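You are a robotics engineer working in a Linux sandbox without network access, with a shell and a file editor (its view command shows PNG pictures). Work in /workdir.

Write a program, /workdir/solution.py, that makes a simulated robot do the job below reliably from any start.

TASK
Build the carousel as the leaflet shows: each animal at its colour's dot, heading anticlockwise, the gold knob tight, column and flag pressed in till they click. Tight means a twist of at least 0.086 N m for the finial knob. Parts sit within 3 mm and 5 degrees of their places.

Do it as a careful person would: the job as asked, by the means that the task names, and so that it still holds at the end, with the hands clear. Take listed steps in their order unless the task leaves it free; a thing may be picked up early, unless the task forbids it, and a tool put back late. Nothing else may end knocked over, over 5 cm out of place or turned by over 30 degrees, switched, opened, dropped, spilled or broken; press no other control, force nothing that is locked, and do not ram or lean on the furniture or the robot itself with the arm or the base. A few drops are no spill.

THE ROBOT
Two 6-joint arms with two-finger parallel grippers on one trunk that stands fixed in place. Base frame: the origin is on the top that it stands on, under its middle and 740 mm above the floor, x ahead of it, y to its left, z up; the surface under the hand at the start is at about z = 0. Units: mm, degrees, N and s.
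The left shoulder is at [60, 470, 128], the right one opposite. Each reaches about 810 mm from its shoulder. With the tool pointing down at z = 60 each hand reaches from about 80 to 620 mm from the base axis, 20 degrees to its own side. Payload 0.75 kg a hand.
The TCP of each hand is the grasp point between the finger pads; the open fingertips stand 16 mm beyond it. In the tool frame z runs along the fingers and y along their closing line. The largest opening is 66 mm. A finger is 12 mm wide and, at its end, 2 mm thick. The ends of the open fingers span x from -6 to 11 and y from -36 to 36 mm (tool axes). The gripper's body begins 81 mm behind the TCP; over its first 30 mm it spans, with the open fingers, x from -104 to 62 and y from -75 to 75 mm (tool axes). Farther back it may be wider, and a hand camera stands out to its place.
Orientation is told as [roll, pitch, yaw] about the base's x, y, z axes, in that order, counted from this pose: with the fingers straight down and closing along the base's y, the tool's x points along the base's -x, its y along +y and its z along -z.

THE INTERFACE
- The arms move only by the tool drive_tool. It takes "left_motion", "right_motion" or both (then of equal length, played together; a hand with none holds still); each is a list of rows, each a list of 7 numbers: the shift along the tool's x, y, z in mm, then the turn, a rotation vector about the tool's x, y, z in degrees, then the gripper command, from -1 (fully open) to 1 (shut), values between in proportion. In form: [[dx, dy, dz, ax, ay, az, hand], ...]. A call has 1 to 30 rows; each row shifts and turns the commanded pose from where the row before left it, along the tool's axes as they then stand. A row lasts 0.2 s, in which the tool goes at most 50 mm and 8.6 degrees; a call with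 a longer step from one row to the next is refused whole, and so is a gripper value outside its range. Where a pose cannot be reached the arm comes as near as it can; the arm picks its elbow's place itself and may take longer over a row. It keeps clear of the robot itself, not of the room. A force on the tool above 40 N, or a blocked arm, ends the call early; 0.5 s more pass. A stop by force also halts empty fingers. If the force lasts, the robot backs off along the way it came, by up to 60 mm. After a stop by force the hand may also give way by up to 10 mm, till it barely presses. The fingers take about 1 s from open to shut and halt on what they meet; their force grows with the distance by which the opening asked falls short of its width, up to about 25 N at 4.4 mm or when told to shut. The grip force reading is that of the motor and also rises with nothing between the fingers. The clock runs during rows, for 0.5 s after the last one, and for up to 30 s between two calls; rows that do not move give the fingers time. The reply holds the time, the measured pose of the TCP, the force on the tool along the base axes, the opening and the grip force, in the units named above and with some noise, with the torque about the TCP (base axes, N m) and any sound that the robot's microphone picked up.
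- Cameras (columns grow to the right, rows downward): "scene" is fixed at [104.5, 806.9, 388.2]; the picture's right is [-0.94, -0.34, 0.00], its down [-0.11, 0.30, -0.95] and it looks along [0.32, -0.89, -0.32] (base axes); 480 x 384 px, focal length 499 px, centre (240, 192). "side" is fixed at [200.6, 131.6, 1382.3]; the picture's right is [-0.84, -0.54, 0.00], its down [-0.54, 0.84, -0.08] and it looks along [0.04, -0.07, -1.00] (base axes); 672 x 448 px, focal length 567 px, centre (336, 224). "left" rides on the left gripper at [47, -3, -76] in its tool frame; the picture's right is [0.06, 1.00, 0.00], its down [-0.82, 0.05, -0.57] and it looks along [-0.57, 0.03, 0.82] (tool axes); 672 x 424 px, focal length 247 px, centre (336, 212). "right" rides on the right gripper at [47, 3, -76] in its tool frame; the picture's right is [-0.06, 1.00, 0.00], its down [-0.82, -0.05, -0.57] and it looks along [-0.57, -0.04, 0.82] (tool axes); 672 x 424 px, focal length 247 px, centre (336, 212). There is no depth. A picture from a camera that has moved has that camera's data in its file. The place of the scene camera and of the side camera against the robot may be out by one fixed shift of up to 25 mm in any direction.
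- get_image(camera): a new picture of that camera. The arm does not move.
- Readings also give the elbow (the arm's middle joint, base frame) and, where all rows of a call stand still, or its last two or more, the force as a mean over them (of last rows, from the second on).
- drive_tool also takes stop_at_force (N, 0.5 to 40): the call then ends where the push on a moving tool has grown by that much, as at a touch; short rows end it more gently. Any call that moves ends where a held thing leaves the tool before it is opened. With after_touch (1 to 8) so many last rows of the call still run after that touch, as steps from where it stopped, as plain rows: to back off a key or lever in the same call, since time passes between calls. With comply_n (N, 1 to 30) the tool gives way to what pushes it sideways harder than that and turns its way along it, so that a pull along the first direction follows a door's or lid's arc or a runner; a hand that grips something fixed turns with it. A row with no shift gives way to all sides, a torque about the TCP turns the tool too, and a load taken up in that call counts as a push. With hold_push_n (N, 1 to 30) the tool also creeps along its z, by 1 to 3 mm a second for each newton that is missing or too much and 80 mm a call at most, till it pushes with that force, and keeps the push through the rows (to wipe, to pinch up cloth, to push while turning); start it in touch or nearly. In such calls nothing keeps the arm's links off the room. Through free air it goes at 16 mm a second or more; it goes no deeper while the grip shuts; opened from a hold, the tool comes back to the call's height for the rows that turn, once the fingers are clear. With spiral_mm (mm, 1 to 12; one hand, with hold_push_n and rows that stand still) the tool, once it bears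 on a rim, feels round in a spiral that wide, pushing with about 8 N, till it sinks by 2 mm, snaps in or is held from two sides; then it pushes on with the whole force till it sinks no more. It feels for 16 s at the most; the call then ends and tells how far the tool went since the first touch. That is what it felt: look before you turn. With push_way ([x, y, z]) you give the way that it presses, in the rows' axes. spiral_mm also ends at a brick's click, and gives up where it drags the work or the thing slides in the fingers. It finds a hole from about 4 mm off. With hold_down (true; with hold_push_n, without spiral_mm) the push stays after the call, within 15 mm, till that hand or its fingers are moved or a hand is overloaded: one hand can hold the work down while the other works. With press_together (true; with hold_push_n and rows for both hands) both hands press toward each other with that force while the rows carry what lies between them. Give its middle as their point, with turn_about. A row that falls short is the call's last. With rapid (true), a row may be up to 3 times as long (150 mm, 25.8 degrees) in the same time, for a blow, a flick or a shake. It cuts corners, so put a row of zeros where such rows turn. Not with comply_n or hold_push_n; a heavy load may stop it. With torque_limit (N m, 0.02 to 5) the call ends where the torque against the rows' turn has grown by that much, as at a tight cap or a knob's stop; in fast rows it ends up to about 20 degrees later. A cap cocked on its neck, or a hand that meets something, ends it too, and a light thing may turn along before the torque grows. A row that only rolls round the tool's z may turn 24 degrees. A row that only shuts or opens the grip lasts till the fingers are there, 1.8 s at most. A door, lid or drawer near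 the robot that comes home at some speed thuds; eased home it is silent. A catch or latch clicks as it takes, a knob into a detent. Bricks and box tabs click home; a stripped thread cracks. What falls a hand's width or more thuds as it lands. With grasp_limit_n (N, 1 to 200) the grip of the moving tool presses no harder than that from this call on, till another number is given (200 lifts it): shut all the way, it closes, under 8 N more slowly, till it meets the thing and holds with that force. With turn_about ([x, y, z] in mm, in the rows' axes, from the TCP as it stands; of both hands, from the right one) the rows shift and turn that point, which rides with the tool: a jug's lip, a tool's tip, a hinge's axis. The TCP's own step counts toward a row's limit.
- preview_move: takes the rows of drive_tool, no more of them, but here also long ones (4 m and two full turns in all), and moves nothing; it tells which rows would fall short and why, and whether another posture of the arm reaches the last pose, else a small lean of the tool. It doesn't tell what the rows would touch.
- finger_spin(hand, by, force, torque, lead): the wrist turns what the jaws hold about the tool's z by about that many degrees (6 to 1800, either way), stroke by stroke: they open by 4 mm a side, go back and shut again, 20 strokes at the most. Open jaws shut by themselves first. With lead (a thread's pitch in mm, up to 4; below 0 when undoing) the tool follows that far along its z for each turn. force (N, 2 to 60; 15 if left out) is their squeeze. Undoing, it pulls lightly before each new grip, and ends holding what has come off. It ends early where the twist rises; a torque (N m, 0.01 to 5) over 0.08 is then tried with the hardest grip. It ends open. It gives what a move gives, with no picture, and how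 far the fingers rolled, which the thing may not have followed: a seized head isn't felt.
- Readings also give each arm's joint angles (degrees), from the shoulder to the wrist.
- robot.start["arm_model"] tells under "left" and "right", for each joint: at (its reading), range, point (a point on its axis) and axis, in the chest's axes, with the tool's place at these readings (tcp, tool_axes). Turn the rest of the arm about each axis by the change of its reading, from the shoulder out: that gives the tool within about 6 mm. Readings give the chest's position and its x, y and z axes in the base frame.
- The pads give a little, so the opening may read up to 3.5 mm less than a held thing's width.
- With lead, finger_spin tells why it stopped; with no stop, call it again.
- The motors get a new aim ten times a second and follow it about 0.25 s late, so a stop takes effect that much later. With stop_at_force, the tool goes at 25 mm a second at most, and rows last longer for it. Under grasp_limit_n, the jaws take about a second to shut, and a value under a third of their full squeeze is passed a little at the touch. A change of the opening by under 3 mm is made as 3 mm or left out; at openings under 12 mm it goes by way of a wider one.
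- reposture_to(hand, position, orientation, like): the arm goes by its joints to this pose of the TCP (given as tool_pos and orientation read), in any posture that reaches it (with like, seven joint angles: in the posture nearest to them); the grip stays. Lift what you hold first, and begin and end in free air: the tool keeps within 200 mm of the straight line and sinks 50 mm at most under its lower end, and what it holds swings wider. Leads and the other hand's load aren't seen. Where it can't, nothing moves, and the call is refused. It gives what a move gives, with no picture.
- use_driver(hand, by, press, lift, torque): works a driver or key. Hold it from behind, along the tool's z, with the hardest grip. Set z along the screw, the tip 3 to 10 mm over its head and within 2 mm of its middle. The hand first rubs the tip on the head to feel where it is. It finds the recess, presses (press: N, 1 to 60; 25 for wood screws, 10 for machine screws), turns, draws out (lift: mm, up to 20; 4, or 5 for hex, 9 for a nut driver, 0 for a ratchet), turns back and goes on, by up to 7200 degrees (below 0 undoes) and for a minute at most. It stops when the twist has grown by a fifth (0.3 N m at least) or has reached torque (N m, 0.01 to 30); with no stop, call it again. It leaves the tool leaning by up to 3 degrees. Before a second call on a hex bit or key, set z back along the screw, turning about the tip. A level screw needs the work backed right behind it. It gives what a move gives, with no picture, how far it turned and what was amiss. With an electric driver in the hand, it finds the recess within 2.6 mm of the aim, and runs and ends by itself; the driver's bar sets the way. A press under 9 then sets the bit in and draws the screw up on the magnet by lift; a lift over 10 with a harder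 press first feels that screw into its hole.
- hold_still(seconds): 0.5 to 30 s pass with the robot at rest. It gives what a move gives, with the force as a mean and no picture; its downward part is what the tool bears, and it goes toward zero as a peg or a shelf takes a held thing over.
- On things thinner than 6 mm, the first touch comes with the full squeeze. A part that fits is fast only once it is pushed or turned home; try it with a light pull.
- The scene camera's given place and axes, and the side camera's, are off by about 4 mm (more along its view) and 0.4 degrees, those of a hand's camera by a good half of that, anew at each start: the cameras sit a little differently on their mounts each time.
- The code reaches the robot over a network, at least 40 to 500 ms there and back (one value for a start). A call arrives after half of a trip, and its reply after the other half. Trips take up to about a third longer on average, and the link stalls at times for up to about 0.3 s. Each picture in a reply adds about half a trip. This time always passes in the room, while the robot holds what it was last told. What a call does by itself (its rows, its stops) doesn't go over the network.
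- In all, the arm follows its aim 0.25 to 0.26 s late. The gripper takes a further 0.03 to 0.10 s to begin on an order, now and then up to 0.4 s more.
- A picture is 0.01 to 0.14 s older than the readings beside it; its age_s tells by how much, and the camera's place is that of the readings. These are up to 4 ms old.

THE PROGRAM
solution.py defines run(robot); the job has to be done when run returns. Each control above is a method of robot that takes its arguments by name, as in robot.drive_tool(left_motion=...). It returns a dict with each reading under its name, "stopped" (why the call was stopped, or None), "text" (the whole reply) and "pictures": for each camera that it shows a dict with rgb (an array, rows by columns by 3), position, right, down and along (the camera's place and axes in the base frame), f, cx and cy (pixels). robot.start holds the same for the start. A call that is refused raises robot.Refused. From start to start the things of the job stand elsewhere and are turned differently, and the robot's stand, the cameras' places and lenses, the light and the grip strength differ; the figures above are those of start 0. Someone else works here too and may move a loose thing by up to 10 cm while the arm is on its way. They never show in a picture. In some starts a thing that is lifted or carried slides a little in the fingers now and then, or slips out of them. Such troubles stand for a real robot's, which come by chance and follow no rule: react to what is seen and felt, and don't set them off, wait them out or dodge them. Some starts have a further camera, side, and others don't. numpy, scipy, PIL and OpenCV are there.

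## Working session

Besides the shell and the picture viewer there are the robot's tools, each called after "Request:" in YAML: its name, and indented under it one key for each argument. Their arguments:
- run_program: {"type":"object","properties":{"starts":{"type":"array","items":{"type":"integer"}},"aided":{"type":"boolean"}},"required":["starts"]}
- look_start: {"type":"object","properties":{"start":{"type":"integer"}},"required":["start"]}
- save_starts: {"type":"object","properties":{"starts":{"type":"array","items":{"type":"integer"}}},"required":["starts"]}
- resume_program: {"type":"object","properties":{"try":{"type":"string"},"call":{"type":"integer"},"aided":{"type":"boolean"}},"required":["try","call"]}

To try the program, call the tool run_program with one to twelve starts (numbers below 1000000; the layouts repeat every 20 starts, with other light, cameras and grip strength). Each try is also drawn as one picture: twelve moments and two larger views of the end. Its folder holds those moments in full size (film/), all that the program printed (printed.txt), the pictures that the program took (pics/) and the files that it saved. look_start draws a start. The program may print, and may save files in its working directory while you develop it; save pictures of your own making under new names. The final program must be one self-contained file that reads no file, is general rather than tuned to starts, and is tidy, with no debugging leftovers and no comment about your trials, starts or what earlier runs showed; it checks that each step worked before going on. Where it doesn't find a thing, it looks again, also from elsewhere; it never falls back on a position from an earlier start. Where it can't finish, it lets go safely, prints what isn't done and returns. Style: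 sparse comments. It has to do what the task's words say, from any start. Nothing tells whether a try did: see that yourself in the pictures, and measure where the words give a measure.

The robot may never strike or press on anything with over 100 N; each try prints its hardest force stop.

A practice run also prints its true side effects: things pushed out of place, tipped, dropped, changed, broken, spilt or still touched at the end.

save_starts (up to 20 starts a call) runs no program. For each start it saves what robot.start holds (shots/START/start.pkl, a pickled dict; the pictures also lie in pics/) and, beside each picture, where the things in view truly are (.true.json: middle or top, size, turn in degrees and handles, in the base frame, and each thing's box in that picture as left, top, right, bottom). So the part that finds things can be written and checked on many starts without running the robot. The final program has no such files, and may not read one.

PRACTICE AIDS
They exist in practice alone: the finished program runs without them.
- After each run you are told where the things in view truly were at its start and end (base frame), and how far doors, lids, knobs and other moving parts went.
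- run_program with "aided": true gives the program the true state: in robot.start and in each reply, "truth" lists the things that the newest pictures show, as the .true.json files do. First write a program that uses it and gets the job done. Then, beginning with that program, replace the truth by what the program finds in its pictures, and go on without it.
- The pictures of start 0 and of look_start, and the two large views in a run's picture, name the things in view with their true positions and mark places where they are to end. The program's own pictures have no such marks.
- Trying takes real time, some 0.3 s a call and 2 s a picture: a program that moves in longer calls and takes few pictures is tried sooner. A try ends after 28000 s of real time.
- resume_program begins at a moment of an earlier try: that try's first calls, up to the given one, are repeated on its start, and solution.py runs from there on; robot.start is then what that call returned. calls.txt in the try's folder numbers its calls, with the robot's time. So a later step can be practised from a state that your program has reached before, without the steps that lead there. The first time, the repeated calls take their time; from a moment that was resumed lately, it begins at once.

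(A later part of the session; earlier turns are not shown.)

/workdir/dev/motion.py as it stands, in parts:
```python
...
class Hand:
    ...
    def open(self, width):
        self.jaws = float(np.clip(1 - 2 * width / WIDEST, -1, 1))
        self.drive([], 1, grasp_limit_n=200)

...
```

```bash
cd /workdir/dev && sed -n 341,661p task.py; cat xm.py x10.py build.py
```

```text
    chain, clicks, lowest, point = hand.chain, rig.clicks, goal[2, 3] - 8, inv(part.local)[2, 3] - 8
    J = hand.jacobian(apply(hand.tool.read @ part.local, UP * point))
    command, free = chain.joints(hand.command), np.array([0.4, 0.4, 0, 0.006, 0.006, 0.006])
    for _ in range(int(force / 2) + 4):
        if rig.clicks > clicks or hand.force[2] > force or norm(hand.force) > 36 or part.T[2, 3] < lowest:
            break
        drift = between(part.T @ pose(UP * point), goal @ pose(UP * point)) * [1, 1, 0, 1, 1, 1]
        say('   p %5.1f' % (part.T[2, 3] - goal[2, 3]), drift[:2], np.degrees(drift[3:]), hand.force)
        steer = np.clip(0.6 * (drift - np.clip(drift, -free, free)), -3 * free, 3 * free)
        command = command + np.linalg.solve(J, steer) - 2.5 * J[2] / JOINT_STIFFNESS
        if not hand.drive([chain.tool(command)]):
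            break
    say('   P %5.1f' % (part.T[2, 3] - goal[2, 3]), hand.force)


def mount(rig, hand, part, goal):
    kind, seat = part.kind, inv(rig.plinth.T) @ goal
    park(rig.other(hand))
    if not hand.travel(above(goal, kind.depth + kind.rise) @ inv(part.local)):
        raise Trouble(f'no way to the place of the {part.name}')
    rig.belief.loosen(part, 0.3 * part.play)
    watch(rig, part, [hand], [])
    hands = [rig.other(hand), hand] if vantage(rig, hand, part, rig.plinth.T @ seat) else [hand]
    if kind is COLUMN and not part.squared:
        return square_up(rig, hand, part, hands)
    clicks = rig.clicks
    try:
        goal = enter(rig, hand, part, seat, hands)
        lower(hand, part, goal, 0.5, kind.depth, 2.2, inv(part.local)[2, 3] - 8)
        checkpoint(rig, 'in ' + part.name)
        if rig.clicks == clicks:
            press(rig, hand, part, goal, FIRM if part.clicks else LIGHT)
        part.fast |= part.clicks and rig.clicks > clicks
        if not (part.clicks and part.fast):
            check_depth(rig, hand, part, seat, hands)
    except Trouble:
        if hand.held:
            part.squared = False
            withdraw(rig, hand, part, seat)
        raise
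    release(hand, part)
    count_in(rig, part, seat)
    if not (watch(rig, part, hands, part.landmarks) and is_seated(rig, part, seat) or part.clicks and part.fast):
        lose(part)
        raise Trouble(f'the {part.name} does not sit in its place')


def check_depth(rig, hand, part, seat, hands):
    hand.stay()
    rig.belief.loosen(part, part.play)
    rig.belief.loosen(rig.plinth, 0.2 * rig.plinth.play)
    watch(rig, part, hands, part.landmarks)
    beside, over, askew = misfit(rig, part, seat)
    if beside > 5 or over > 3.5 or askew > 8:
        raise Trouble(f'the {part.name} does not go home')


def count_in(rig, part, seat):
    part.put(aimed(rig, part, seat), SEATED * (0.1 if part.clicks and part.fast else 1), rig.plinth)
    part.built, part.seat = True, seat


def is_seated(rig, part, seat):
    beside, over, askew = misfit(rig, part, seat)
    if part.kind is KNOB:
        over -= np.clip(over, -THREAD, 0)
    return np.hypot(beside, over) < 2.8 and askew < 4.5


def press_home(rig, part):
    """Takes a part that is in its seat but hasn't clicked, and presses it again."""
    _, hand, grip, _ = Planner(rig, part).moves([part.T], [(0, part.T)], True)[0]
    if not hand:
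        raise Trouble(f'neither hand can press the {part.name}')
    clicks, goal = rig.clicks, part.T
    take(rig, hand, part, grip)
    try:
        press(rig, hand, part, turned_like(goal, part.T), FIRM)
    finally:
        part.fast = rig.clicks > clicks
        release(hand, part)
        count_in(rig, part, part.seat)
    if not part.fast:
        raise Trouble(f'the {part.name} does not click')


# ---------------------------------------------------------------- screwing

PITCH, STROKE, TIGHT = 2.0, 270.0, 0.16
KNOB_PAD, KNOB_CLEAR = 12.0, 16.0


def on_knob(hand, knob, lean, roll):
    point = apply(knob.T, UP * 9)
    return behind(leaning(point, bearing(hand, point), lean), KNOB_PAD) @ pose(R=rz(roll))


def stance(rig, knob):
    """The hand that can stand most nearly upright over the knob, and its lean."""
    hands = sorted(rig.hands, key=lambda hand: norm(hand.chain.shoulder - knob.middle))
    for lean, hand in itertools.product(np.arange(0, 12, 1.0), hands):
        T = on_knob(hand, knob, lean, 0)
        if hand.room(T) > 6 and hand.room(above(T, KNOB_CLEAR)) > 1:
            return hand, lean
    raise Trouble('neither hand can stand over the knob')


def twist_up(hand):
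    """Turns on degree by degree; tells whether the twist gets to tight. The reading has the wrist's friction in it."""
    for squeeze in (12, 20):
        for _ in range(6):
            hand.roll(1, 1, rest=2, grasp_limit_n=squeeze)
            say('   nudge %.1f twist %.2f' % (np.degrees(hand.q[5]), hand.twist), hand.force)
            if hand.twist >= TIGHT:
                return True
        if hand.twist < 0.1:
            break
    return False


def stroke(hand, knob, wide):
    """Grips the knob, turns it as far as the wrist or the thread goes and lets go; True if it got tight."""
    try:
        hand.stay()
        hand.shut(12)
        say('   opening', hand.opening)
        if not 24 < hand.opening < 31.5:
            lose(knob)
            raise Trouble('the knob is not between the fingers')
        for _ in range(20):
            left = STROKE / 2 - np.degrees(hand.q[5])
            if left < 3:
                break
            free = hand.roll(min(left, 20), 5, PITCH, torque_limit=0.1, grasp_limit_n=12)
            say('   roll', free, '%.0f twist %.2f' % (np.degrees(hand.q[5]), hand.twist), hand.force)
            if (not free or hand.twist > 0.13) and twist_up(hand):
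                hand.stay()
                return True
        hand.stay()
        return False
    finally:
        hand.open(wide)
        hand.line(above(hand.T, KNOB_CLEAR), step=4, free=False)


def tighten(rig, knob):
    hand, lean = stance(rig, knob)
    say('stance', hand.name, lean)
    wide, rises = KNOB.upright_grips[0].width + 14, 0
    park(rig.other(hand))
    if not hand.travel(behind(on_knob(hand, knob, lean + 10, -STROKE / 2), 35), wide):
        raise Trouble('no way to the knob')
    watch(rig, knob, [hand], knob.landmarks)
    hand.line(above(on_knob(hand, knob, lean, -STROKE / 2), KNOB_CLEAR), step=6)
    for _ in range(9):
        watch(rig, knob, [hand], knob.landmarks)
        T = on_knob(hand, knob, lean, -STROKE / 2)
        hand.line(above(T, 8), step=4)
        lower(hand, hand, T, 0, 0, point=KNOB_PAD)
        tight = stroke(hand, knob, wide)
        truth(rig, 'knob'); truth(rig, 'plinth')  # dbg
        over = misfit(rig, knob, knob.seat)[1] - PITCH * (np.degrees(hand.q[5]) + STROKE / 2) / 360
        knob.put(above(aimed(rig, knob, knob.seat), np.clip(over, -THREAD, 0)), SEATED, rig.plinth)
        rig.belief.loosen(rig.plinth, 0.3 * rig.plinth.play)
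        if tight:
            watch(rig, knob, [hand], knob.landmarks)
            rises += 1
            knob.fast = misfit(rig, knob, knob.seat)[1] < 2 - THREAD or rises > 1
            if knob.fast:
                return
        hand.roll(-STROKE / 2 - np.degrees(hand.q[5]), 8)
    raise Trouble('the knob does not get tight')


# ---------------------------------------------------------------- the job

class Part(Thing):
    """It goes to any turn of its seat that looks the same; bite is the depth that tells that it has entered."""

    def __init__(self, rig, name, kind, side, seat, landmarks=(), period=None, clicks=False, bite=4.5):
        super().__init__(rig.belief, name, kind)
        self.period = kind.period if period is None else period
        self.side, self.clicks, self.bite, self.fast = side, clicks, bite, not clicks and kind is not KNOB
        self.seats = [seat @ pose(R=rz(yaw)) for yaw in range(0, 360, self.period or 15)]
        self.landmarks, self.views = [rig.plinth, *landmarks], 0
        self.seat, self.squared, self.marks = None, False, 0
        rig.things.append(self)
        rig.parts.append(self)

    @property
    def spins(self):
        """Its turn doesn't matter, or isn't known."""
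        return not self.period or self.kind is COLUMN and not self.squared

    @property
    def done(self):
        return self.built and self.fast


def lay_out(rig):
    """The parts in the leaflet's order."""
    rig.plinth = Thing(rig.belief, 'plinth', PLINTH)
    rig.plinth.local, rig.plinth.built = pose([290, 20, 0]), True
    rig.things.append(rig.plinth)
    shoulder = DECK - PEG + SHOULDER
    column = Part(rig, 'column', COLUMN, -1, pose(UP * (DECK - PEG)), period=90, clicks=True)
    for k, (name, kind) in enumerate(ANIMALS.items()):
        Part(rig, name, kind, 1, pose([*polar(55, 90 * k), DECK - kind.depth], rz(90 * k + 90)))
    for k in range(4):
        Part(rig, 'pole', POLE, 1, pose([*polar(75, 90 * k + 45), DECK - POLE.depth]))
    canopy = rig.canopy = Part(rig, 'canopy', CANOPY, -1, pose(UP * shoulder), [column])
    knob = Part(rig, 'knob', KNOB, -1, pose(UP * (shoulder + HUB_TOP + THREAD)), [column, canopy], bite=4.0)
    Part(rig, 'flag', FLAG, -1, pose(UP * (shoulder + HUB_TOP + KNOB_TOP - FLAG.depth)), [canopy, knob],
         period=0, clicks=True, bite=3.5)


def in_order(rig):
    """Within a step of the leaflet, the place farthest from the left arm comes first."""
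    def near(part):
        return -norm((rig.plinth.T @ part.seats[0])[:3, 3] - rig.left.chain.shoulder)

    parts = rig.parts
    return parts[:1] + sorted(parts[1:5], key=near) + sorted(parts[5:9], key=near) + parts[9:]


def advance(rig, part):
    """Does the next thing that the part needs."""
    if not rig.plinth.found:
        return find_carousel(rig)
    if not part.found:
        return recover(rig, part)
    if part.built:
        return tighten(rig, part) if part.kind is KNOB else press_home(rig, part)
    held = any(hand.held is part for hand in rig.hands)
    if not held and part.seat is not None and is_seated(rig, part, part.seat):
        return count_in(rig, part, part.seat)
    seats = [rig.plinth.T @ seat for seat in part.seats]
    if part.spins:
        seats = [seats[0] @ pose(R=rz(yaw)) for yaw in range(0, 360, 15)]
    hand, grip, goal, final = Planner(rig, part).next_move(None if held else part.T, seats)
    say('plan', part.name, hand.name, 'held' if held else 'fetch', final, goal[:3, 3], 'lean %.0f' % (180 - tilt_of(goal @ grip.T)), 't=%.0f' % rig.time)
    if not held:
        fetch(rig, hand, part, grip)
    elif final:
        mount(rig, hand, part, goal)
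    else:
        set_down(rig, hand, part, goal)


def attempt(step, *arguments):
    """Tells whether a step went through."""
    try:
        step(*arguments)
    except (Trouble, np.linalg.LinAlgError) as trouble:
        say('TROUBLE', trouble)
        return False
    return True


def build(rig, parts):
    """Goes through the parts in turn; False where one can't be got into its place."""
    for part in parts:
        troubles = 0
        for _ in range(40):
            if part.done or troubles > 9:
                break
            troubles += not attempt(advance, rig, part)
        if not part.built:
            return False
        checkpoint(rig, 'done ' + part.name)
    return True


def inspect(rig, parts):
    """Looks at the carousel from four sides; a part that isn't in its seat counts as lost."""
    shown = {part: [] for part in parts if part.built}
    for hand in rig.hands:
        park(rig.other(hand))
        for turn in (-30, 30):
            if overlook(hand, rig.plinth.T[:3, 3] + 90 * UP, turn, 30, 250):
                view = rig.view(hand)
                if not see(rig, view, rig.plinth):
                    find_carousel(rig)
                    continue
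                for part, record in shown.items():
                    record.append(see(rig, view, part))
    for part, record in shown.items():
        say('inspect', part.name, record)
        if not is_seated(rig, part, part.seat) if any(record) else record.count(False) > 1:
            lose(part)


def put_aside(rig, hand):
    part = hand.held
    planner = Planner(rig, part)
    goal = planner.moves([None], [(0, rest) for rest in planner.rests(True)], False)[0][3]
    if goal is None or not attempt(set_down, rig, hand, part, goal) and hand.held:
        lower(hand, part, above(part.T, -part.T[2, 3] - 10), 0, 0, step=3)
        release(hand, part)


def assemble(rig):
    if not any(attempt(survey, rig) for _ in range(3)):
        return
    checkpoint(rig, 'survey')
    parts = in_order(rig)
    below, on_top = parts[:9], parts[9:]
    if build(rig, below):
        attempt(inspect, rig, below[1:])
        if build(rig, below[1:] + on_top):
            attempt(inspect, rig, parts)


def finish_up(rig):
    for hand in rig.hands:
        if hand.held:
            attempt(put_aside, rig, hand)
    for hand in rig.hands:
        any(attempt(park, hand) for _ in range(3))
    undone = [part.name + (' (in place, but not fast)' if part.built else '') for part in rig.parts if not part.done]
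    print('not done: ' + ', '.join(undone) if undone else 'the carousel is built')
from devlog import *
_sq=square_up
def square_up(rig,hand,column,hands):
    _sq(rig,hand,column,hands); say('   squared yaw',wrap(yaw_of(column.T),90)); truth(rig,'column')
def run(robot):
    try:
        rig=Rig(robot); lay_out(rig); assemble(rig); finish_up(rig); say('END t=%.0f'%rig.time,[p.name for p in rig.parts if not p.done])
    except Exception:
        import traceback; say('CRASH',traceback.format_exc()); print('CRASH')
    finally: finish()
from devlog import *
def depth(part,goal): return goal[2,3]+part.kind.depth-part.T[2,3]
def s_push(rig,hand,part,goal):
    for i in range(5):
        hand.drive([above(hand.command,-1.5)]); say('     s %.1f'%depth(part,goal),hand.force)
        if depth(part,goal)>4: break
def s_spiral(rig,hand,part,goal):
    way=[float(v) for v in -hand.tool.read[2,:3]]
    rig.call('drive_tool',**{hand.name+'_motion':[[0,0,0,0,0,0,hand.jaws]]*2},hold_push_n=6,spiral_mm=3,push_way=way)
    say('     s %.1f'%depth(part,goal),hand.force); hand.stay()
def s_joint(rig,hand,part,goal):
    for size,down in ((1,1.5),(1.4,1.5),(1.8,1.5)):
        base=above(hand.command,-down); q=hand.chain.joints(base); a=np.radians(np.arange(12)*60)
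        rows=[hand.chain.tool(q+np.radians([.22*np.sin(x),0,0,0,.55*np.cos(x),1.5*np.sin(1.5*x)])*size) for x in a]
        hand.drive(rows+[base]); say('     s %.1f'%depth(part,goal),hand.force)
        if depth(part,goal)>3.5: break
def s_cart(rig,hand,part,goal):
    for size,down in ((1,1.5),(1.4,1.5),(1.8,1.5)):
        base=above(hand.command,-down); foot=pose((hand.tool.read@part.local)[:3,3]); yaw=2.5 if part.kind is COLUMN else 1.2
        rows=[foot@pose([*polar(2*size,a),0],rz(yaw*size*np.sin(np.radians(1.5*a))))@inv(foot)@base for a in np.arange(12)*60]
        hand.drive(rows+[base]); say('     s %.1f'%depth(part,goal),hand.force)
        if depth(part,goal)>3.5: break
def s_shift(rig,hand,part,goal):
    for size,down in ((1,1.5),(1.4,1.5),(1.8,1.5)):
        base=above(hand.command,-down)
        hand.drive([pose([*polar(2*size,a),0])@base for a in np.arange(12)*60]+[base]); say('     s %.1f'%depth(part,goal),hand.force)
        if depth(part,goal)>3.5: break
_enter=enter
def enter(rig,hand,part,seat,hands):
    ways=[s_joint,s_cart] if part.kind is COLUMN else [s_push,s_joint,s_cart,s_shift,s_spiral]
    k=int(rig.rng.integers(5)); todo=getattr(part,'todo',4 if part.kind is COLUMN else 10)
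    for i in range(24):
        if not todo: break
        off=np.r_[polar(rig.rng.uniform(.6,1.6),rig.rng.uniform(0,360)),0]; yaw=rig.rng.uniform(-1,1)*(4 if part.kind is COLUMN else 1)
        S=seat@pose(off,rz(yaw)); align(rig,hand,part,S,hands); goal=aimed(rig,part,S); P=rig.plinth.T; before=part.local
        if lower(hand,part,goal,part.kind.depth-part.bite,part.kind.depth): say('LAB',part.name,'direct',off[:2],'%.1f'%yaw)
        else:
            way=ways[k%len(ways)]; k+=1; todo-=1; part.todo=todo; d0=depth(part,goal); at=apply(inv(rig.plinth.T@seat),part.T[:3,3])
            way(rig,hand,part,goal); d1=depth(part,goal)
            rig.belief.loosen(part,.5*part.play); rig.belief.loosen(rig.plinth,.2*rig.plinth.play); watch(rig,part,hands,part.landmarks)
            say('LAB',part.name,way.__name__,at[:2],'yaw %.1f depth %.1f %.1f seen %.1f'%(yaw,d0,d1,depth(part,goal)),'swung %.1f plinth %.1f'%(np.degrees(norm(between(before,part.local)[3:])),norm(between(P,rig.plinth.T)[:3])))
            truth(rig,part.name)
        withdraw(rig,hand,part,seat)
    return _enter(rig,hand,part,seat,hands)
def run(robot):
    try:
        rig=Rig(robot); lay_out(rig); survey(rig); checkpoint(rig,'survey'); P=in_order(rig); rig.rng=np.random.default_rng(layout_of(robot))
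        global checkpoint_
        for part in P[:1]+P[2:4]:
            for _ in range(6):
                if not part.done: attempt(advance,rig,part)
            if not part.done: break
    except Exception:
        import traceback; say('CRASH',traceback.format_exc()); print('CRASH')
    finally: finish()
"python3 build.py [dev files...] : joins the modules into ../solution.py"
import sys,re
def body(f):
    s=open(f).read()
    return re.sub(r'^from (geom|kin|kit|world|motion|sight|plan|task|devlog) import \*\n+','',s,flags=re.M).strip('\n')
open('../solution.py','w').write('\n\n\n'.join(body(f+'.py') for f in sys.argv[1:])+'\n')
```

```bash
cd /workdir/dev && cat devlog.py mock.py brief.sh pg.py; for r in 017_start108 017_start109 017_start111 017_start114 017_start112 017_start113 017_start117; do echo == $r; grep -A1 inspect ../runs/$r/out.txt | tail -26 | grep -v '^--' | cut -c1-150 | paste - - | awk 'NR>0' | head -0; done
```

```text
from task import *
import pickle,time
np.set_printoptions(suppress=True,linewidth=170,precision=2)
LOG=[]; CALLS=[]; OUT=open('out.txt','w',buffering=1)
def say(*a): print(*a,file=OUT)
KINDS=[PLINTH,COLUMN,POLE,CANOPY,KNOB,FLAG,*ANIMALS.values()]
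class Saver(pickle.Pickler):
    def persistent_id(s,o):
        if o is s.robot: return 'robot'
        if isinstance(o,Kind): return 'k%d'%KINDS.index(o)
        if isinstance(o,Grip): return ('g',o.T,o.width,o.cost,o.final)
        if isinstance(o,(Cone,Plate)):
            for i,k in enumerate(KINDS):
                for j,p in enumerate(k.pieces+k.holder):
                    if p is o: return ('p',i,j)
        if isinstance(o,View): return ('v',o.f,o.centre,o.corner)
        if isinstance(o,type) and o.__name__ in globals() and o.__module__==Rig.__module__: return ('c',o.__name__)
class Loader(pickle.Unpickler):
    def persistent_load(s,i):
        if isinstance(i,str): return s.robot if i=='robot' else KINDS[int(i[1:])]
        if i[0]=='c': return globals()[i[1]]
        if i[0]=='g': return Grip(*i[1:])
        if i[0]=='p': return (KINDS[i[1]].pieces+KINDS[i[1]].holder)[i[2]]
        v=View.__new__(View); v.f,v.centre,v.corner=i[1:]; return v
def checkpoint(rig,tag):
    say('== checkpoint',rig.n,tag,'t=%.0f'%rig.time,'real %.0f'%(time.time()-T0))
    with open('cp%d.pkl'%rig.n,'wb') as f: s=Saver(f); s.robot=rig.robot; s.dump(rig)
def restore(robot,path):
    s=Loader(open(path,'rb')); s.robot=robot; return s.load()
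T0=time.time()
import builtins; builtins.say,builtins.checkpoint=say,checkpoint
def finish():
    pickle.dump(LOG,open('log.pkl','wb')); pickle.dump(CALLS,open('calls.pkl','wb'))
_call=Rig.call
def call(self,control,**k):
    r=_call(self,control,**k)
    self.n=getattr(self,'n',0)+1
    if 'time' in r: self.time=r['time']; self.last={a:b for a,b in r.items() if a!='pictures'}
    if 'truth' in r: self.truth=r['truth']
    ex=[l for l in r['text'].split('\n') if not l.startswith(('left_','right_','chest','time','left joints','right joints','taken','stops so far'))]
    if ex: say('   #%d'%self.n,ex)
    if control=='get_image': LOG.append(dict(n=self.n,tag=getattr(self,'tag',''),rep=dict(r,pictures={a:dict(b,rgb=None) for a,b in r['pictures'].items()}),last=getattr(self,'last',None),fits=[]))
    return r
Rig.call=call
_drive=Hand.drive
def drive(self,*a,**k):
    r=_drive(self,*a,**k); l=self.rig.last
    CALLS.append((self.rig.n,self.name,self.chain.joints(self.command),self.q,self.force,np.array(l[self.name+'_wrist_torque']),r)); return r
Hand.drive=drive
_fit=Fit.__init__
def fit_init(self,*a,**k):
    _fit(self,*a,**k); Fit.last=self; Fit.all.append(self)
Fit.__init__=fit_init; Fit.all=[]
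_view=Rig.view
def view_(self,hand):
    v=_view(self,hand); v.log=LOG[-1]; return v
Rig.view=view_
def state(rig,view): view.log.update(cam=view.node.T,tools={x.name:(x.T,x.opening) for x in rig.hands},things={t.name+(str(i) if t.name=='pole' else ''):t.T for i,t in enumerate(rig.things) if t.found})
_see=see
def see(rig,view,thing,*a,**k):
    T0=thing.T; Fit.all=[]; r=_see(rig,view,thing,*a,**k); f=([x for x in Fit.all if hasattr(x,'shock')] or Fit.all or [Fit.last])[0]; d=between(T0,thing.T); Fit.all=[]
    if r is False or r and (thing.kind is PLINTH or not thing.built or f.shock>20): say('     see #%d'%view.log['n'],[h.name for h in rig.hands if h.camera is view.node][0][0],thing.name,r,f.count,round(f.quality,2),d[:3],np.degrees(d[3:]),'chi %.0f'%getattr(f,'shock',-1),'gain %.2f'%f.gain if hasattr(f,'gain') else '')
    if hasattr(f,'good'): view.log['fits'].append((thing.name,view.project(apply(thing.T if r else f.T,f.edges.X)),f.good))
    state(rig,view)
    return r
_spot=spot
def spot(rig,view,thing,*a,**k):
    Fit.all=[]; t0=time.time(); r=_spot(rig,view,thing,*a,**k)
    say('     spot #%d'%LOG[-1]['n'],thing.name,r,thing.middle,'yaw %.0f tilt %.0f'%(yaw_of(thing.T),tilt_of(thing.T)),[(f.count,round(float(f.quality),2)) for f in Fit.all],'%.1fs'%(time.time()-t0))
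    if Fit.all:
        f=max(Fit.all,key=lambda f:f.quality*f.count/(f.count+8))
        if hasattr(f,'good'): view.log['fits'].append((thing.name,view.project(apply(thing.T if r else f.T,f.edges.X)),f.good))
    Fit.all=[]; state(rig,view); return r
_orient=orient
def orient(rig,view,p):
    _orient(rig,view,p); say('     votes',rig.votes,round(yaw_of(p.T),1))
LAY={0: [298, 32, 169], 1: [322, 47, -22], 2: [363, 27, -28], 3: [346, 40, 75], 4: [290, 69, 105], 5: [253, 78, -15], 6: [294, 52, 73], 7: [315, 77, -168], 8: [353, 15, 86], 9: [340, 36, 36], 10: [248, -52, -15], 11: [200, 91, -99], 12: [318, 13, 178], 13: [319, -36, -175], 14: [349, 41, 152], 15: [271, 34, 20], 16: [322, 4, -164], 17: [352, -12, 29], 18: [323, 30, -17], 19: [275, 33, -79]}
def layout_of(robot):
    p=[t for t in robot.start['truth'] if 'plinth' in t['name']][0]['centre']
    return min(LAY,key=lambda n:np.hypot(LAY[n][0]-p[0],LAY[n][1]-p[1]))

def truth(rig,name):
    for t in getattr(rig,'truth',[]):
        if name in t['name']: say('   TRUE',name,t['centre'],'yaw',t['yaw'],'tilt',t['tilt'])
"python3 mock.py layout[,layout] [seed] [drop rate] : runs ../solution.py on a fake robot with mocked picture fits"
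import sys,os,pickle,json,glob,time,traceback,numpy as np
os.makedirs('/tmp/mock',exist_ok=True)
SRC=open(os.environ.get('SOL','/workdir/solution.py')).read()
def go(layout,seed,rate):
    d='/tmp/mock/%d_%d'%(layout,seed); os.makedirs(d,exist_ok=True); os.chdir(d)
    import types; M=types.ModuleType('sol'); sys.modules['sol']=M; G=M.__dict__
    exec(compile(SRC,'solution.py','exec'),G); globals().update({k:v for k,v in G.items() if k not in('go','time','__name__','os','sys')})
    rng=np.random.default_rng(seed+100*layout); note=lambda *a:(G['say'] if 'say' in G else print)('MOCK',*a)
    if 'checkpoint' in G: G['checkpoint']=lambda rig,tag:G['say']('== checkpoint',rig.n,tag,'t=%.0f'%rig.time); G['finish']=lambda:0
    tr={}
    for f in glob.glob('/workdir/shots/%d/pics/*.true.json'%layout):
        for t in json.load(open(f))['things']: tr[t['name']+('' if 'tray' not in t['name'] else str(t['centre'][1]>0))]=t
    P=lambda t:pose([*t['centre'][:2],0],rz(t['yaw']))
    L,R=P(tr['carousel parts trayTrue']),P(tr['carousel parts trayFalse'])
    class B:
        def __init__(s,name,kind,T): s.name,s.kind,s.T,s.seat=name,kind,T,None
    W=[B('plinth',PLINTH,P(tr['carousel plinth']))]+[B(n,ANIMALS[n],L@pose([*p,4])) for n,p in dict(elephant=(-53,-80),tiger=(53,-80),turtle=(-53,-15),tapir=(57,-15)).items()]
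    W+=[B('pole',POLE,L@pose([x,70,4])) for x in(-84,-28,28,84)]+[B('canopy',CANOPY,R@pose([20,34,4],rz(10))),B('column',COLUMN,R@pose([-80,-82,4])),B('knob',KNOB,R@pose([0,-100,4])),B('flag',FLAG,R@pose([75,-90,4]))]
    sh=DECK-PEG+SHOULDER
    def seats(b):
        k=b.kind
        if k is POLE: return [pose([*polar(75,90*i+45),22]) for i in range(4)]
        if b.name in ANIMALS: i=list(ANIMALS).index(b.name); return [pose([*polar(55,90*i),22],rz(90*i+90))]
        return [pose(UP*{'column':DECK-PEG,'canopy':sh,'knob':sh+HUB_TOP+6,'flag':sh+HUB_TOP+KNOB_TOP-FLAG.depth}[b.name])]
    class Robot:
        class Refused(Exception): pass
        def __init__(s):
            s.start=pickle.load(open('/workdir/shots/%d/start.pkl'%layout,'rb')); s.t=0; s.a={}; s.knocks={}; s.n=0; s.cpu=time.process_time()
            s.start['truth']=[tr['carousel plinth']]
            for h in('left','right'):
                T=tool_reading(s.start,h); c=Chain(s.start['arm_model'][h],np.array([0,0,128.]))
                s.a[h]=types.SimpleNamespace(T=T,cmd=T,c=c,q=c.joints(T),open=66.,held=None,F=np.zeros(3),M=inv(T)@picture_pose(s.start['pictures'][h]))
        def reply(s,text='time',stopped=None):
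            s.t+=min(30,time.process_time()-s.cpu)+.8; s.cpu=time.process_time(); s.n+=1
            r=dict(time=s.t,text=text,stopped=stopped,pictures={})
            for h,a in s.a.items():
                r.update({h+'_tool_pos':list(a.T[:3,3]),h+'_orientation':list(Rotation.from_matrix(a.T[:3,:3]@DOWN_POSE).as_euler('xyz',degrees=True)),h+'_opening':a.open,h+'_contact_force':list(a.F),h+'_wrist_torque':[0,0,getattr(a,'tw',0)],h+'_joint angles':[0]*7})
            return r
        def get_image(s,camera):
            a=s.a[camera]; C=a.T@a.M; r=s.reply()
            return dict(text='time',stopped=None,pictures={camera:dict(s.start['pictures'][camera],position=C[:3,3],right=C[:3,0],down=C[:3,1],along=C[:3,2])})
        def reposture_to(s,hand,**k): s.a[hand].cmd=s.a[hand].T; return s.reply()
        def hold_still(s,seconds): return s.reply()
        def fall(s,b,at):
            for i in range(200):
                ways=b.kind.lying()+b.kind.standing()[:3]*b.kind.stands
                T=pose([*(at[:2]+rng.normal(size=2)*(20+i)),0])@ways[rng.integers(len(ways))]
                X=apply(T,b.kind.cloud)
                if 100<T[0,3]<420 and min(cKDTree(apply(o.T,o.kind.cloud)[:,:2]).query(X[:,:2])[0].min() for o in W if o is not b)>4 and norm(T[:2,3]-W[0].T[:2,3])>90: break
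            b.T=T; note('fell',b.name,T[:3,3],'tilt %.0f'%tilt_of(T))
        def drive_tool(s,left_motion=None,right_motion=None,**o):
            h='left' if left_motion else 'right'; a=s.a[h]; text=''; rows=left_motion or right_motion
            assert 0<len(rows)<=30
            for row in rows:
                assert norm(row[:3])<=50 and norm(row[3:6])<=8.6 and abs(row[6])<=1,row
                s.t+=.2; a.cmd=a.cmd@pose(row[:3],rot(np.radians(row[3:6]))); q=a.c.joints(a.cmd)
                if a.c.room(q)<-9 or q[2]==0: note('OUT OF REACH',h,np.degrees(q))
                band=np.radians([.12,.8,.42,.1,.25,.2]); q=np.clip(a.q,q-band,q+band); T=a.c.tool(q); a.F=np.zeros(3); b=a.held
                if b:
                    X=T@a.rel; low=-apply(X,b.kind.hull)[:,2].min(); S=min([W[0].T@x for x in seats(b)],key=lambda S:norm(S[:2,3]-X[:2,3]))
                    off=norm(S[:2,3]-X[:2,3]); yaw=abs(wrap(yaw_of(inv(S)@X),{'column':90,'flag':1}.get(b.name,b.kind.period or 1)))
                    if off<25 and X[2,3]>S[2,3]-15:
                        b.inside=X[2,3]<S[2,3]+b.kind.depth and(getattr(b,'inside',0) or off<1.1 and yaw<3)
                        low=S[2,3]-X[2,3]+(b.kind.depth if not b.inside else 0)
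                        if b.name=='knob' and b.inside:
                            if row[5]>.4 and norm(row[3:5])<1e-3: b.turn=getattr(b,'turn',0)+row[5]; a.tw=min(.22,max(0,b.turn-1080)*.03+.03); b.tight=a.tw>.13
                            down=min(6,getattr(b,'turn',0)/180); low-=down
                            if down: T=above(T,min(low,0)); q=a.c.joints(T); b.seat=S
                    if low>0: a.F[2]=2.3*low; T=above(T,low); q=a.c.joints(T)
                    if getattr(b,'inside',0) and off>.4: T=pose(np.r_[S[:2,3]-X[:2,3],0]*(1-.4/off))@T; q=a.c.joints(T)
                    if b.name in('column','flag') and getattr(b,'inside',0) and a.F[2]>15 and not getattr(b,'snap',0): b.snap=1; text+='heard: snap\n'
                    b.T=T@a.rel
                a.q,a.T=q,T
                if b and len(rows)>12 and T[2,3]>120 and rng.random()<rate/25:
                    a.held=None; a.open=0; a.cmd=a.T; s.fall(b,T[:3,3]); return s.reply('the held thing left the tool; the commanded pose is now the measured one','left')
                want=33*(1-row[6])
                if b and want>a.open+1:
                    a.held=None; a.tw=0
                    if getattr(b,'inside',0): b.T=turned_like(pose(b.T[:3,3]),b.T); b.seat=S
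                    elif low<-6 or tilt_of(b.T)>8 and tilt_of(b.T)<80: note('LET GO',b.name,low,tilt_of(b.T)); s.fall(b,b.T[:3,3])
                if not a.held:
                    for c in W[:0:-1] if want<a.open-1 else ():
                        X=apply(inv(T)@c.T,c.kind.cloud); X=X[(abs(X[:,0])<8)&(X[:,2]<16)&(X[:,2]>-15)&(abs(X[:,1])<a.open/2+2)]
                        if len(X) and np.ptp(X[:,1])>want: a.held,a.rel,want=c,inv(T)@c.T,np.ptp(X[:,1])-1.5; c.seat=None; break
                    a.open=want
                for c in W:
                    if c is not a.held:
                        g=box_distance(hand_boxes(a.open),apply(inv(T)@c.T,c.kind.cloud)) if norm(c.T[:3,3]-T[:3,3])<330 else 9
                        if g<-.7 and (c.name,s.n) not in s.knocks: s.knocks[c.name,s.n]=g; note('KNOCK',h,c.name,round(g,1),'call',s.n)
            return s.reply(text.strip() or 'time')
    robot=Robot()
    def vinit(s,p,node):
        s.f,s.centre,s.corner,s.node,s.covered=p['f'],np.array([p['cx'],p['cy']])-.5,np.array([671,423]),node,None; s.true=picture_pose(p)
    View.__init__=vinit; View.cover=lambda s,b:0
    def body(pieces): return [b for b in W if any(pieces[-1] is p for p in b.kind.pieces+b.kind.holder)]
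    def finit(s,view,pieces,guess,doubt,others,rng):
        s.T,s.quality=guess,0.; e=Edges(view,pieces,guess,others); s.count=len(e); Fit.last=s
        if s.count<12: return
        fix=view.node.T@inv(view.true); opts=[]
        for b in body(pieces):
            T=fix@b.T; p=90 if b.kind is PLINTH or pieces[0] is SQUARE_PEG else b.kind.period
            for X in [T@pose(R=rz(y)) for y in range(0,360,p)] if p else [turned_like(T,guess)]:
                d=between(guess,X); opts.append((d@np.linalg.solve(doubt+spread(1.5,1.5),d),X))
        chi,T=min(opts,key=lambda o:o[0]); s.edges=e; s.good=np.ones(len(e),bool); s.quality=.2
        if chi>30: return
        J=view.slopes(apply(guess,e.X),e.n,guess[:3,3]); info=J.T@J/(.09*(2+s.count/40))
        s.T=s.seen=T; s.quality=.85; s.info=np.linalg.solve(np.eye(6)+info@Fit.FLOOR,info)
    Fit.__init__=finit
    def scan(view,pieces,rests,centre,reach,keep):
        out=[]
        for b in body(pieces):
            T=view.node.T@inv(view.true)@b.T
            if (abs(T[:2,3]-centre[:2])<reach).all() and view.shows(view.project(apply(T,b.kind.middle))) and any(abs(tilt_of(r)-tilt_of(T))<20 and abs(T[2,3]-centre[2]-r[2,3])<15 for r in rests): out.append(T)
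        return out
    def orient(rig,view,p): p.local=p.local@pose(R=rz(90*round(yaw_of(inv(p.T)@W[0].T)/90)))
    G.update(agreement=lambda rig,view,t,T:float(apart(T,t.T,.01,.01)>1),scan=scan,orient=orient,miscount=lambda *a:0,peg_marks=lambda rig,view,c,T:np.cos(np.radians(4*(PEG_TURNS-yaw_of(inv(T)@W[10].T)))))
    t0=time.time()
    try: G['run'](robot)
    except Exception: traceback.print_exc(limit=-3)
    out=open('out.txt').read().splitlines() if 'say' in G else []
    print('layout',layout,'seed',seed,'t=%.0f calls %d cpu %.0f'%(robot.t,robot.n,time.time()-t0),'seated',sum(b.seat is not None for b in W),'fast',sum(getattr(b,'tight',0)+getattr(b,'snap',0) for b in W),'knocks',len(robot.knocks),flush=True)
    for l in [l for l in out if l.startswith(('TROUBLE','MOCK','CRASH','stance'))][:int(os.environ.get('N',8))]: print('    ',l[:150],flush=True)
for l in sys.argv[1].split(','): go(int(l),int(sys.argv[2]) if len(sys.argv)>2 else 0,float(sys.argv[3]) if len(sys.argv)>3 else 0)
sed -n '/checkpoint.*survey/,$p' /workdir/runs/$1/out.txt | grep -v "see #.* True\|^   \. \|^   p \|misfit\|checkpoint\|opening\|miss \|vantage\|votes" | sed "s/the force on the tool changed.*//; s/stopped in row//; s/the commanded pose is now the measured one/CMD=/" | cut -c1-${2:-170}
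from off import *
import re
ims=[];lab=[]
for run in sys.argv[1:]:
    run='../runs/'+run; L={l['n']:l for l in pickle.load(open(run+'/log.pkl','rb'))}; O=open(run+'/out.txt').read().splitlines(); k=0
    for i,o in enumerate(O):
        if o.startswith('   peg') and k<6:
            k+=1; n=int([re.search(r'#(\d+)',x)[1] for x in O[:i] if 'see #' in x][-1]); l=L[n]; v=logview(l,run); T=l['things']['column']; half=30
            c=v.project(apply(T,UP*12)); g=np.stack(np.meshgrid(*[np.linspace(a-half,a+half,230) for a in c]),-1)
            ims.append(np.clip(cv2.remap(v.rgb,g.astype('f'),None,cv2.INTER_CUBIC),0,255).astype(np.uint8)[::-1,::-1,::-1].copy()); lab.append('%s %d %s'%(run[-3:],n,' '.join(o.split()[1:3])))
    while len(ims)%3: ims.append(ims[-1]*0); lab.append('')
mont(ims,'/tmp/m.png',6,lab)
== 017_start108
== 017_start109
== 017_start111
== 017_start114
== 017_start112
== 017_start113
== 017_start117
```

```bash
cd /workdir/dev && for r in 017_start108 017_start109 017_start111 017_start114; do echo == $r; grep -A1 inspect ../runs/$r/out.txt | tail -24 | grep -v '^--' | cut -c1-100 ; done
```

```text
== 017_start108
   misfit [ 0.15 -0.13  1.04] [-0.5   0.05 -0.  ]
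inspect column [None, False, None, None]
inspect tapir [None, True, True, True]
   misfit [-0.05 -0.11 -0.15] [-0.03  0.18  0.54]
inspect elephant [None, None, False, None]
inspect turtle [False, True, False, True]
   misfit [-0.38  0.14  1.03] [-0.4  -0.02 -0.03]
inspect tiger [True, True, None, None]
   misfit [0.12 0.18 0.23] [ 0.06 -0.14  0.15]
inspect pole [None, None, True, True]
   misfit [ 0.26 -0.06  0.83] [ 1.17 -1.79  0.02]
inspect pole [None, True, True, True]
   misfit [0.19 0.08 0.79] [-2.23 -1.29 -0.01]
inspect pole [True, None, None, None]
   misfit [ 0.21 -0.25  2.06] [0.4  0.65 0.  ]
inspect pole [True, True, None, True]
   misfit [ 0.18 -0.33  1.23] [-1.65  2.12 -0.02]
inspect canopy [True, True, True, True]
   misfit [ 0.48  0.25 -0.35] [ 0.1  -0.09 -4.65]
inspect knob [False, True, False, True]
   misfit [ 0.03 -0.08 -5.65] [ 0.21  0.55 -0.  ]
inspect flag [True, True, True, True]
   misfit [-0.07  0.02  0.43] [-0.15 -0.1  -0.  ]
== 017_start109
   misfit [ 0.05 -0.13  0.86] [ 0.21 -0.15  0.  ]
inspect column [False, False, None, None]
inspect elephant [None, None, True, False]
   misfit [0.01 0.12 0.81] [-0.05  0.31  0.81]
inspect tapir [None, True, True, True]
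   misfit [-0.19 -0.13 -0.25] [ 0.65  0.25 -0.23]
inspect tiger [False, None, None, None]
inspect turtle [True, True, None, False]
   misfit [-0.12  0.13  0.92] [ 0.03 -0.35  0.09]
inspect pole [None, None, True, True]
   misfit [ 0.1  -0.1   0.69] [-0.33  0.17 -0.  ]
inspect pole [True, None, True, None]
   misfit [ 0.18 -0.06  0.77] [-0.44 -0.02  0.  ]
inspect pole [True, True, True, True]
   misfit [ 0.15 -0.25  0.82] [ 0.13 -0.28  0.  ]
inspect pole [True, True, None, None]
   misfit [ 0.08 -0.17  0.83] [ 0.15 -0.16  0.  ]
inspect canopy [True, True, True, True]
   misfit [-0.27 -0.25 -0.21] [-0.03 -0.03  0.44]
inspect knob [True, True, True, True]
   misfit [ 0.   -0.1  -6.28] [ 0.19  0.01 -0.  ]
inspect flag [True, True, True, True]
   misfit [0.02 0.01 0.52] [-0.06  0.07 -0.  ]
== 017_start111
   misfit [ 0.03 -0.19  0.85] [ 0.4  -0.02 -0.  ]
inspect column [None, False, None, None]
inspect tiger [None, None, True, False]
   misfit [-0.09 -0.04  0.27] [0.03 0.2  0.36]
inspect turtle [False, None, False, False]
inspect elephant [None, True, None, False]
   misfit [0.16 0.03 0.89] [0.14 0.02 0.53]
inspect tapir [True, True, None, None]
   misfit [-0.04  0.06 -0.17] [-0.02  0.05 -0.33]
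inspect pole [None, None, True, True]
   misfit [0.14 0.19 0.98] [ 0.18 -0.19 -0.  ]
inspect pole [None, True, True, True]
   misfit [-0.03  0.05  0.87] [ 0.07  0.26 -0.  ]
inspect pole [True, True, False, None]
   misfit [ 0.27 -0.12  0.74] [-0.05 -0.03  0.  ]
inspect pole [True, True, None, None]
   misfit [ 0.07 -0.27  0.83] [ 0.22 -0.04 -0.  ]
inspect canopy [True, True, True, True]
   misfit [-0.6  -0.14 -0.16] [-0.05  0.   -0.15]
inspect knob [True, False, False, True]
   misfit [-0.04  0.   -5.86] [-0.41  0.42  0.  ]
inspect flag [True, True, True, True]
   misfit [0.   0.01 0.46] [-0.06  0.1  -0.  ]
== 017_start114
inspect column [None, None, False, False]
inspect tapir [None, None, True, None]
   misfit [ 0.21 -0.15 -0.11] [-0.41  0.23  0.54]
inspect turtle [None, False, True, True]
   misfit [-0.15  0.15  1.21] [-0.06  0.08 -0.14]
inspect elephant [True, False, None, None]
   misfit [0.25 0.02 0.81] [-0.   -0.19  0.59]
inspect tiger [True, True, None, True]
   misfit [-0.04 -0.2   0.15] [ 0.45  0.05 -0.13]
inspect pole [None, None, True, True]
   misfit [0.31 0.16 1.09] [ 0.82 -2.48  0.01]
inspect pole [True, None, None, None]
   misfit [ 0.07 -0.1   1.11] [ 0.07 -0.15  0.  ]
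inspect pole [None, True, True, True]
   misfit [ 0.25 -0.13  0.97] [-1.9  -0.67 -0.01]
inspect pole [True, True, None, True]
   misfit [ 0.01 -0.35  0.33] [-0.17  2.05 -0.  ]
inspect canopy [True, True, True, True]
   misfit [-0.17 -0.35 -0.54] [-0.01 -0.03 -3.78]
inspect knob [True, True, True, True]
   misfit [ 0.18 -0.   -6.01] [ 0.12 -0.51  0.  ]
inspect flag [True, True, True, True]
   misfit [0.04 0.05 0.5 ] [-0.1   0.12 -0.  ]
```

```bash
cd /workdir/runs/017_start108 && ls | grep -v '^cp' && cat printed.txt | head -20; tail -5 calls.txt; python3 - <<'E'
import pickle
L=pickle.load(open('log.pkl','rb'))
for l in L[-4:]:
    for t in l['rep'].get('truth',[]): print(l['n'],t['name'],t['centre'],t.get('yaw'),t.get('tilt'))
print(L[-1]['rep']['truth'][0])
E
```

```text
calls.pkl
calls.txt
film
film.png
log.pkl
out.txt
pics
printed.txt
solution.py
not done: canopy
1397 2157.1 s drive_tool
1398 2157.5 s get_image
1399 2162.7 s drive_tool
1400 2163.1 s get_image
1401 2167.7 s drive_tool
1393 carousel plinth [353.0, 14.0, 20.0] 84.0 0
1393 wooden elephant [408.0, 12.0, 55.0] 84.0 0
1393 wooden tiger [359.0, 69.0, 55.0] 174.0 0
1393 wooden turtle [297.0, 17.0, 51.0] -96.0 0
1393 wooden tapir [351.0, -41.0, 54.0] -5.0 0
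1393 striped pole [413.0, 59.0, 81.0] 140.0 3
1393 striped pole [398.0, -46.0, 81.0] 118.0 2
1393 striped pole [293.0, -31.0, 81.0] -175.0 3
1393 striped pole [308.0, 74.0, 81.0] 140.0 3
1393 carousel canopy [353.0, 14.0, 145.0] 170.0 0
1393 centre column [353.0, 14.0, 100.0] -97.0 0
1393 finial knob [353.0, 14.0, 177.0] -66.0 0
1393 pennant flag [361.0, 17.0, 206.0] 23.0 0
1393 carousel parts tray [331.0, 282.0, 13.0] -93.0 0
1393 carousel leaflet [588.0, 31.0, 133.0] -88.0 0
1393 carousel parts tray [316.0, -264.0, 10.0] -98.0 0
1395 carousel plinth [353.0, 14.0, 20.0] 84.0 0
1395 wooden elephant [408.0, 12.0, 55.0] 84.0 0
1395 wooden tiger [359.0, 69.0, 55.0] 174.0 0
1395 wooden turtle [297.0, 17.0, 51.0] -96.0 0
1395 wooden tapir [351.0, -41.0, 54.0] -5.0 0
1395 striped pole [413.0, 59.0, 81.0] 140.0 3
1395 striped pole [398.0, -46.0, 81.0] 118.0 2
1395 striped pole [293.0, -31.0, 81.0] -175.0 3
1395 striped pole [308.0, 74.0, 81.0] 140.0 3
1395 carousel canopy [353.0, 14.0, 145.0] 170.0 0
1395 centre column [353.0, 14.0, 100.0] -97.0 0
1395 finial knob [353.0, 14.0, 177.0] -66.0 0
1395 pennant flag [361.0, 17.0, 206.0] 23.0 0
1395 carousel parts tray [331.0, 282.0, 13.0] -93.0 0
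1395 carousel parts tray [316.0, -264.0, 10.0] -98.0 0
1395 carousel leaflet [588.0, 31.0, 133.0] -88.0 0
1398 carousel plinth [353.0, 14.0, 20.0] 84.0 0
1398 wooden elephant [408.0, 12.0, 55.0] 84.0 0
1398 wooden tiger [359.0, 69.0, 55.0] 174.0 0
1398 wooden turtle [297.0, 17.0, 51.0] -96.0 0
1398 wooden tapir [351.0, -41.0, 54.0] -5.0 0
1398 striped pole [413.0, 59.0, 81.0] 140.0 3
1398 striped pole [398.0, -46.0, 81.0] 118.0 2
1398 striped pole [293.0, -31.0, 81.0] -175.0 3
1398 striped pole [308.0, 74.0, 81.0] 140.0 3
1398 carousel canopy [353.0, 14.0, 145.0] 170.0 0
1398 centre column [353.0, 14.0, 100.0] -97.0 0
1398 finial knob [353.0, 14.0, 177.0] -66.0 0
1398 pennant flag [361.0, 17.0, 206.0] 23.0 0
1398 carousel parts tray [316.0, -264.0, 10.0] -98.0 0
1398 carousel leaflet [588.0, 31.0, 133.0] -88.0 0
1398 carousel parts tray [331.0, 282.0, 13.0] -93.0 0
1400 carousel plinth [353.0, 14.0, 20.0] 84.0 0
1400 wooden elephant [408.0, 12.0, 55.0] 84.0 0
1400 wooden tiger [359.0, 69.0, 55.0] 174.0 0
1400 wooden turtle [297.0, 17.0, 51.0] -96.0 0
1400 wooden tapir [351.0, -41.0, 54.0] -5.0 0
1400 striped pole [413.0, 59.0, 81.0] 140.0 3
1400 striped pole [398.0, -46.0, 81.0] 118.0 2
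1400 striped pole [293.0, -31.0, 81.0] -175.0 3
1400 striped pole [308.0, 74.0, 81.0] 140.0 3
1400 carousel canopy [353.0, 14.0, 145.0] 170.0 0
1400 centre column [353.0, 14.0, 100.0] -97.0 0
1400 finial knob [353.0, 14.0, 177.0] -66.0 0
1400 pennant flag [361.0, 17.0, 206.0] 23.0 0
1400 carousel parts tray [316.0, -264.0, 10.0] -98.0 0
1400 carousel parts tray [331.0, 282.0, 13.0] -93.0 0
1400 carousel leaflet [588.0, 31.0, 133.0] -88.0 0
{'name': 'carousel plinth', 'centre': [353.0, 14.0, 20.0], 'size': [180.0, 180.0, 40.0], 'yaw': 84.0, 'tilt': 0, 'foot_top_z': [0.0, 40.0]}
```

```bash
cd /workdir/runs && sed -n '/^stance/,/done knob/p' 017_start108/out.txt | grep -v '^   \. ' | cut -c1-170 | head -150
```

```text
stance left 5.0
   opening 29.2
   roll True -115 twist 0.02 [-0.3 -0.1  3.2]
   roll True -95 twist 0.07 [-5.   5.9 -1.1]
   roll True -74 twist -0.01 [-7.   9.4 -0.6]
   roll True -55 twist 0.04 [-3.5  6.1  0.2]
   roll True -35 twist 0.01 [-3.4  5.   0.2]
   roll True -15 twist 0.05 [-4.1  5.  -0.3]
   roll True 5 twist 0.05 [ 1.2 -1.2  5.9]
   roll True 25 twist 0.05 [0.2 0.5 1.8]
   roll True 45 twist 0.06 [ 0.3 -0.8  4.6]
   roll True 65 twist 0.04 [ 0.  -1.5  2.4]
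   roll True 86 twist 0.01 [-6.8  9.2  0.1]
   roll True 105 twist 0.05 [-5.3  5.5 -0.1]
   roll True 125 twist 0.02 [-5.7  6.8  0.8]
   roll True 135 twist 0.03 [-6.2  8.1  0. ]
   TRUE knob [353.0, 14.0, 182.0] yaw 24.0 tilt 0
   TRUE plinth [353.0, 14.0, 20.0] yaw 84.0 tilt 0
   misfit [-0.15 -0.17  0.26] [ 0.29 -0.45  0.  ]
   opening 29.2
   roll True -115 twist 0.01 [-6.2  8.4  0.6]
   roll True -95 twist 0.01 [-4.1  6.6  0. ]
   roll True -75 twist 0.04 [ 2.9 -5.5  9.1]
   roll True -55 twist 0.02 [ 1.7 -3.8  7. ]
   roll True -35 twist 0.03 [ 0.5 -1.9  4.5]
   roll True -15 twist 0.03 [ 1.7 -2.3  6.1]
   roll True 5 twist 0.04 [ 0.1 -2.   3.8]
   roll True 25 twist 0.05 [-0.9  0.5  1.9]
   roll True 45 twist 0.03 [-3.3  4.8 -1.3]
   roll True 65 twist 0.05 [ 0.2 -2.5  4.8]
   roll True 85 twist 0.03 [ 0.9 -2.1  4.3]
   roll True 105 twist 0.03 [-0.6 -1.1  3.5]
   roll True 125 twist 0.10 [-0.9 -0.1  2.6]
   roll True 135 twist 0.05 [ 0.6 -2.2  4.6]
   TRUE knob [353.0, 14.0, 180.0] yaw 101.0 tilt 0
   TRUE plinth [353.0, 14.0, 20.0] yaw 84.0 tilt 0
   misfit [-0.35 -0.36 -0.57] [0.49 0.21 0.  ]
   opening 27.4
   #1266 ['stopped in row 3 (left hand): the torque grew by the amount asked; the commanded pose is now the measured one']
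   roll False -128 twist -0.03 [-1.9  4.3 -2.8]
   nudge -127.1 twist 0.01 [ 2.4 -2.7  1.8]
   nudge -126.4 twist 0.04 [ 1.7 -3.   2.7]
   nudge -125.2 twist 0.00 [ 2.4 -2.5  3. ]
   nudge -124.5 twist 0.01 [ 1.5 -2.2  2.6]
   nudge -123.3 twist 0.02 [ 1.9 -3.6  3.2]
   nudge -122.6 twist 0.04 [ 2.  -2.8  2.7]
   roll True -102 twist 0.02 [ 3.1 -4.5  4.8]
   roll True -82 twist 0.03 [-3.4  5.  -3.5]
   roll True -62 twist 0.01 [-2.4  4.6 -4.3]
   roll True -42 twist 0.03 [-1.7  2.  -3.1]
   roll True -22 twist 0.05 [-3.9  5.1 -3.9]
   roll True -2 twist 0.06 [ 1.7 -3.1  4.8]
   roll True 18 twist 0.03 [ 2.6 -5.   5.2]
   roll True 38 twist 0.03 [-3.   4.8 -3.4]
   roll True 58 twist 0.08 [ 1.6 -3.3  2.7]
   roll True 78 twist 0.02 [-4.7  5.7 -4. ]
   roll True 98 twist 0.06 [-4.2  4.3 -3.8]
   roll True 118 twist 0.03 [-4.2  5.1 -4.1]
   roll True 135 twist 0.01 [-2.9  4.4 -3.8]
   TRUE knob [352.0, 14.0, 179.0] yaw -170.0 tilt 0
   TRUE plinth [352.0, 14.0, 20.0] yaw 84.0 tilt 0
   misfit [-0.28 -0.3  -2.28] [ 1.03 -0.71  0.01]
   opening 32.6
TROUBLE the knob is not between the fingers
     see #1305 l plinth True 83 0.8 [-0.16 -0.06  0.02] [-0.01  0.    0.5 ] chi 10 
     spot #1305 knob True [357.54  12.15 177.79] yaw 0 tilt 1 [(57, 0.25), (50, 0.16), (51, 0.25), (55, 0.05), (7, 0.0), (46, 0.09), (9, 0.0), (49, 0.29), (10, 0.0), (46,
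     see #1307 l knob True 74 0.68 [-1.98  2.37  1.23] [ 0.44 -0.46 -5.36] chi 1 
   misfit [ 0.22 -0.01 -4.52] [-0.45 -0.88  0.  ]
stance left 5.0
     see #1309 l canopy True 531 0.95 [ 0.17 -0.05  0.24] [-0.12  0.04  8.08] chi 2228 gain 0.79
   opening 27.4
   roll True -115 twist 0.06 [-0.4  0.3  6. ]
   roll True -95 twist 0.03 [ 1.2 -1.5  8.8]
   roll True -76 twist 0.04 [-1.3  0.1  5.5]
   roll True -55 twist 0.02 [-1.   1.4  4.7]
   roll True -35 twist 0.05 [-1.4  1.6  5.4]
   roll True -15 twist 0.01 [-7.3  9.6  0.3]
   roll True 4 twist 0.01 [-4.1  6.8  0.3]
   roll True 24 twist 0.05 [-0.4 -1.4  5.7]
   roll True 44 twist 0.09 [ 0.6 -0.2  6.4]
   roll True 64 twist 0.04 [ 1.1 -2.   8.3]
   roll True 85 twist 0.09 [-0.5  0.   4.8]
   roll True 105 twist -0.00 [-1.2 -1.2  5.7]
   #1331 ['stopped in row 4 (left hand): the torque grew by the amount asked; the commanded pose is now the measured one']
   roll False 119 twist -0.15 [-0.9  2.4 -1.5]
   nudge 119.3 twist 0.10 [-1.   1.5 -1.5]
   nudge 120.1 twist 0.06 [ 1.9 -3.8  3.6]
   nudge 121.0 twist 0.15 [-0.2 -1.6  1.1]
   nudge 122.1 twist 0.09 [ 2.4 -1.7  1.9]
   nudge 123.1 twist 0.08 [ 2.1 -3.   4.5]
   nudge 123.9 twist 0.19 [-0.8  0.4  0.3]
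   TRUE knob [353.0, 14.0, 177.0] yaw -66.0 tilt 0
   TRUE plinth [353.0, 14.0, 20.0] yaw 84.0 tilt 0
   misfit [-0.21 -0.14 -3.08] [ 1.1  -0.31  0.01]
     see #1341 l canopy True 509 0.95 [ 0.86 -0.31 -0.11] [ 0.25 -0.12 -8.99] chi 69 gain 0.81
   misfit [-0.06  0.04 -4.77] [ 0.1   1.07 -0.  ]
== checkpoint 1341 done knob t=2054 real 3009
```

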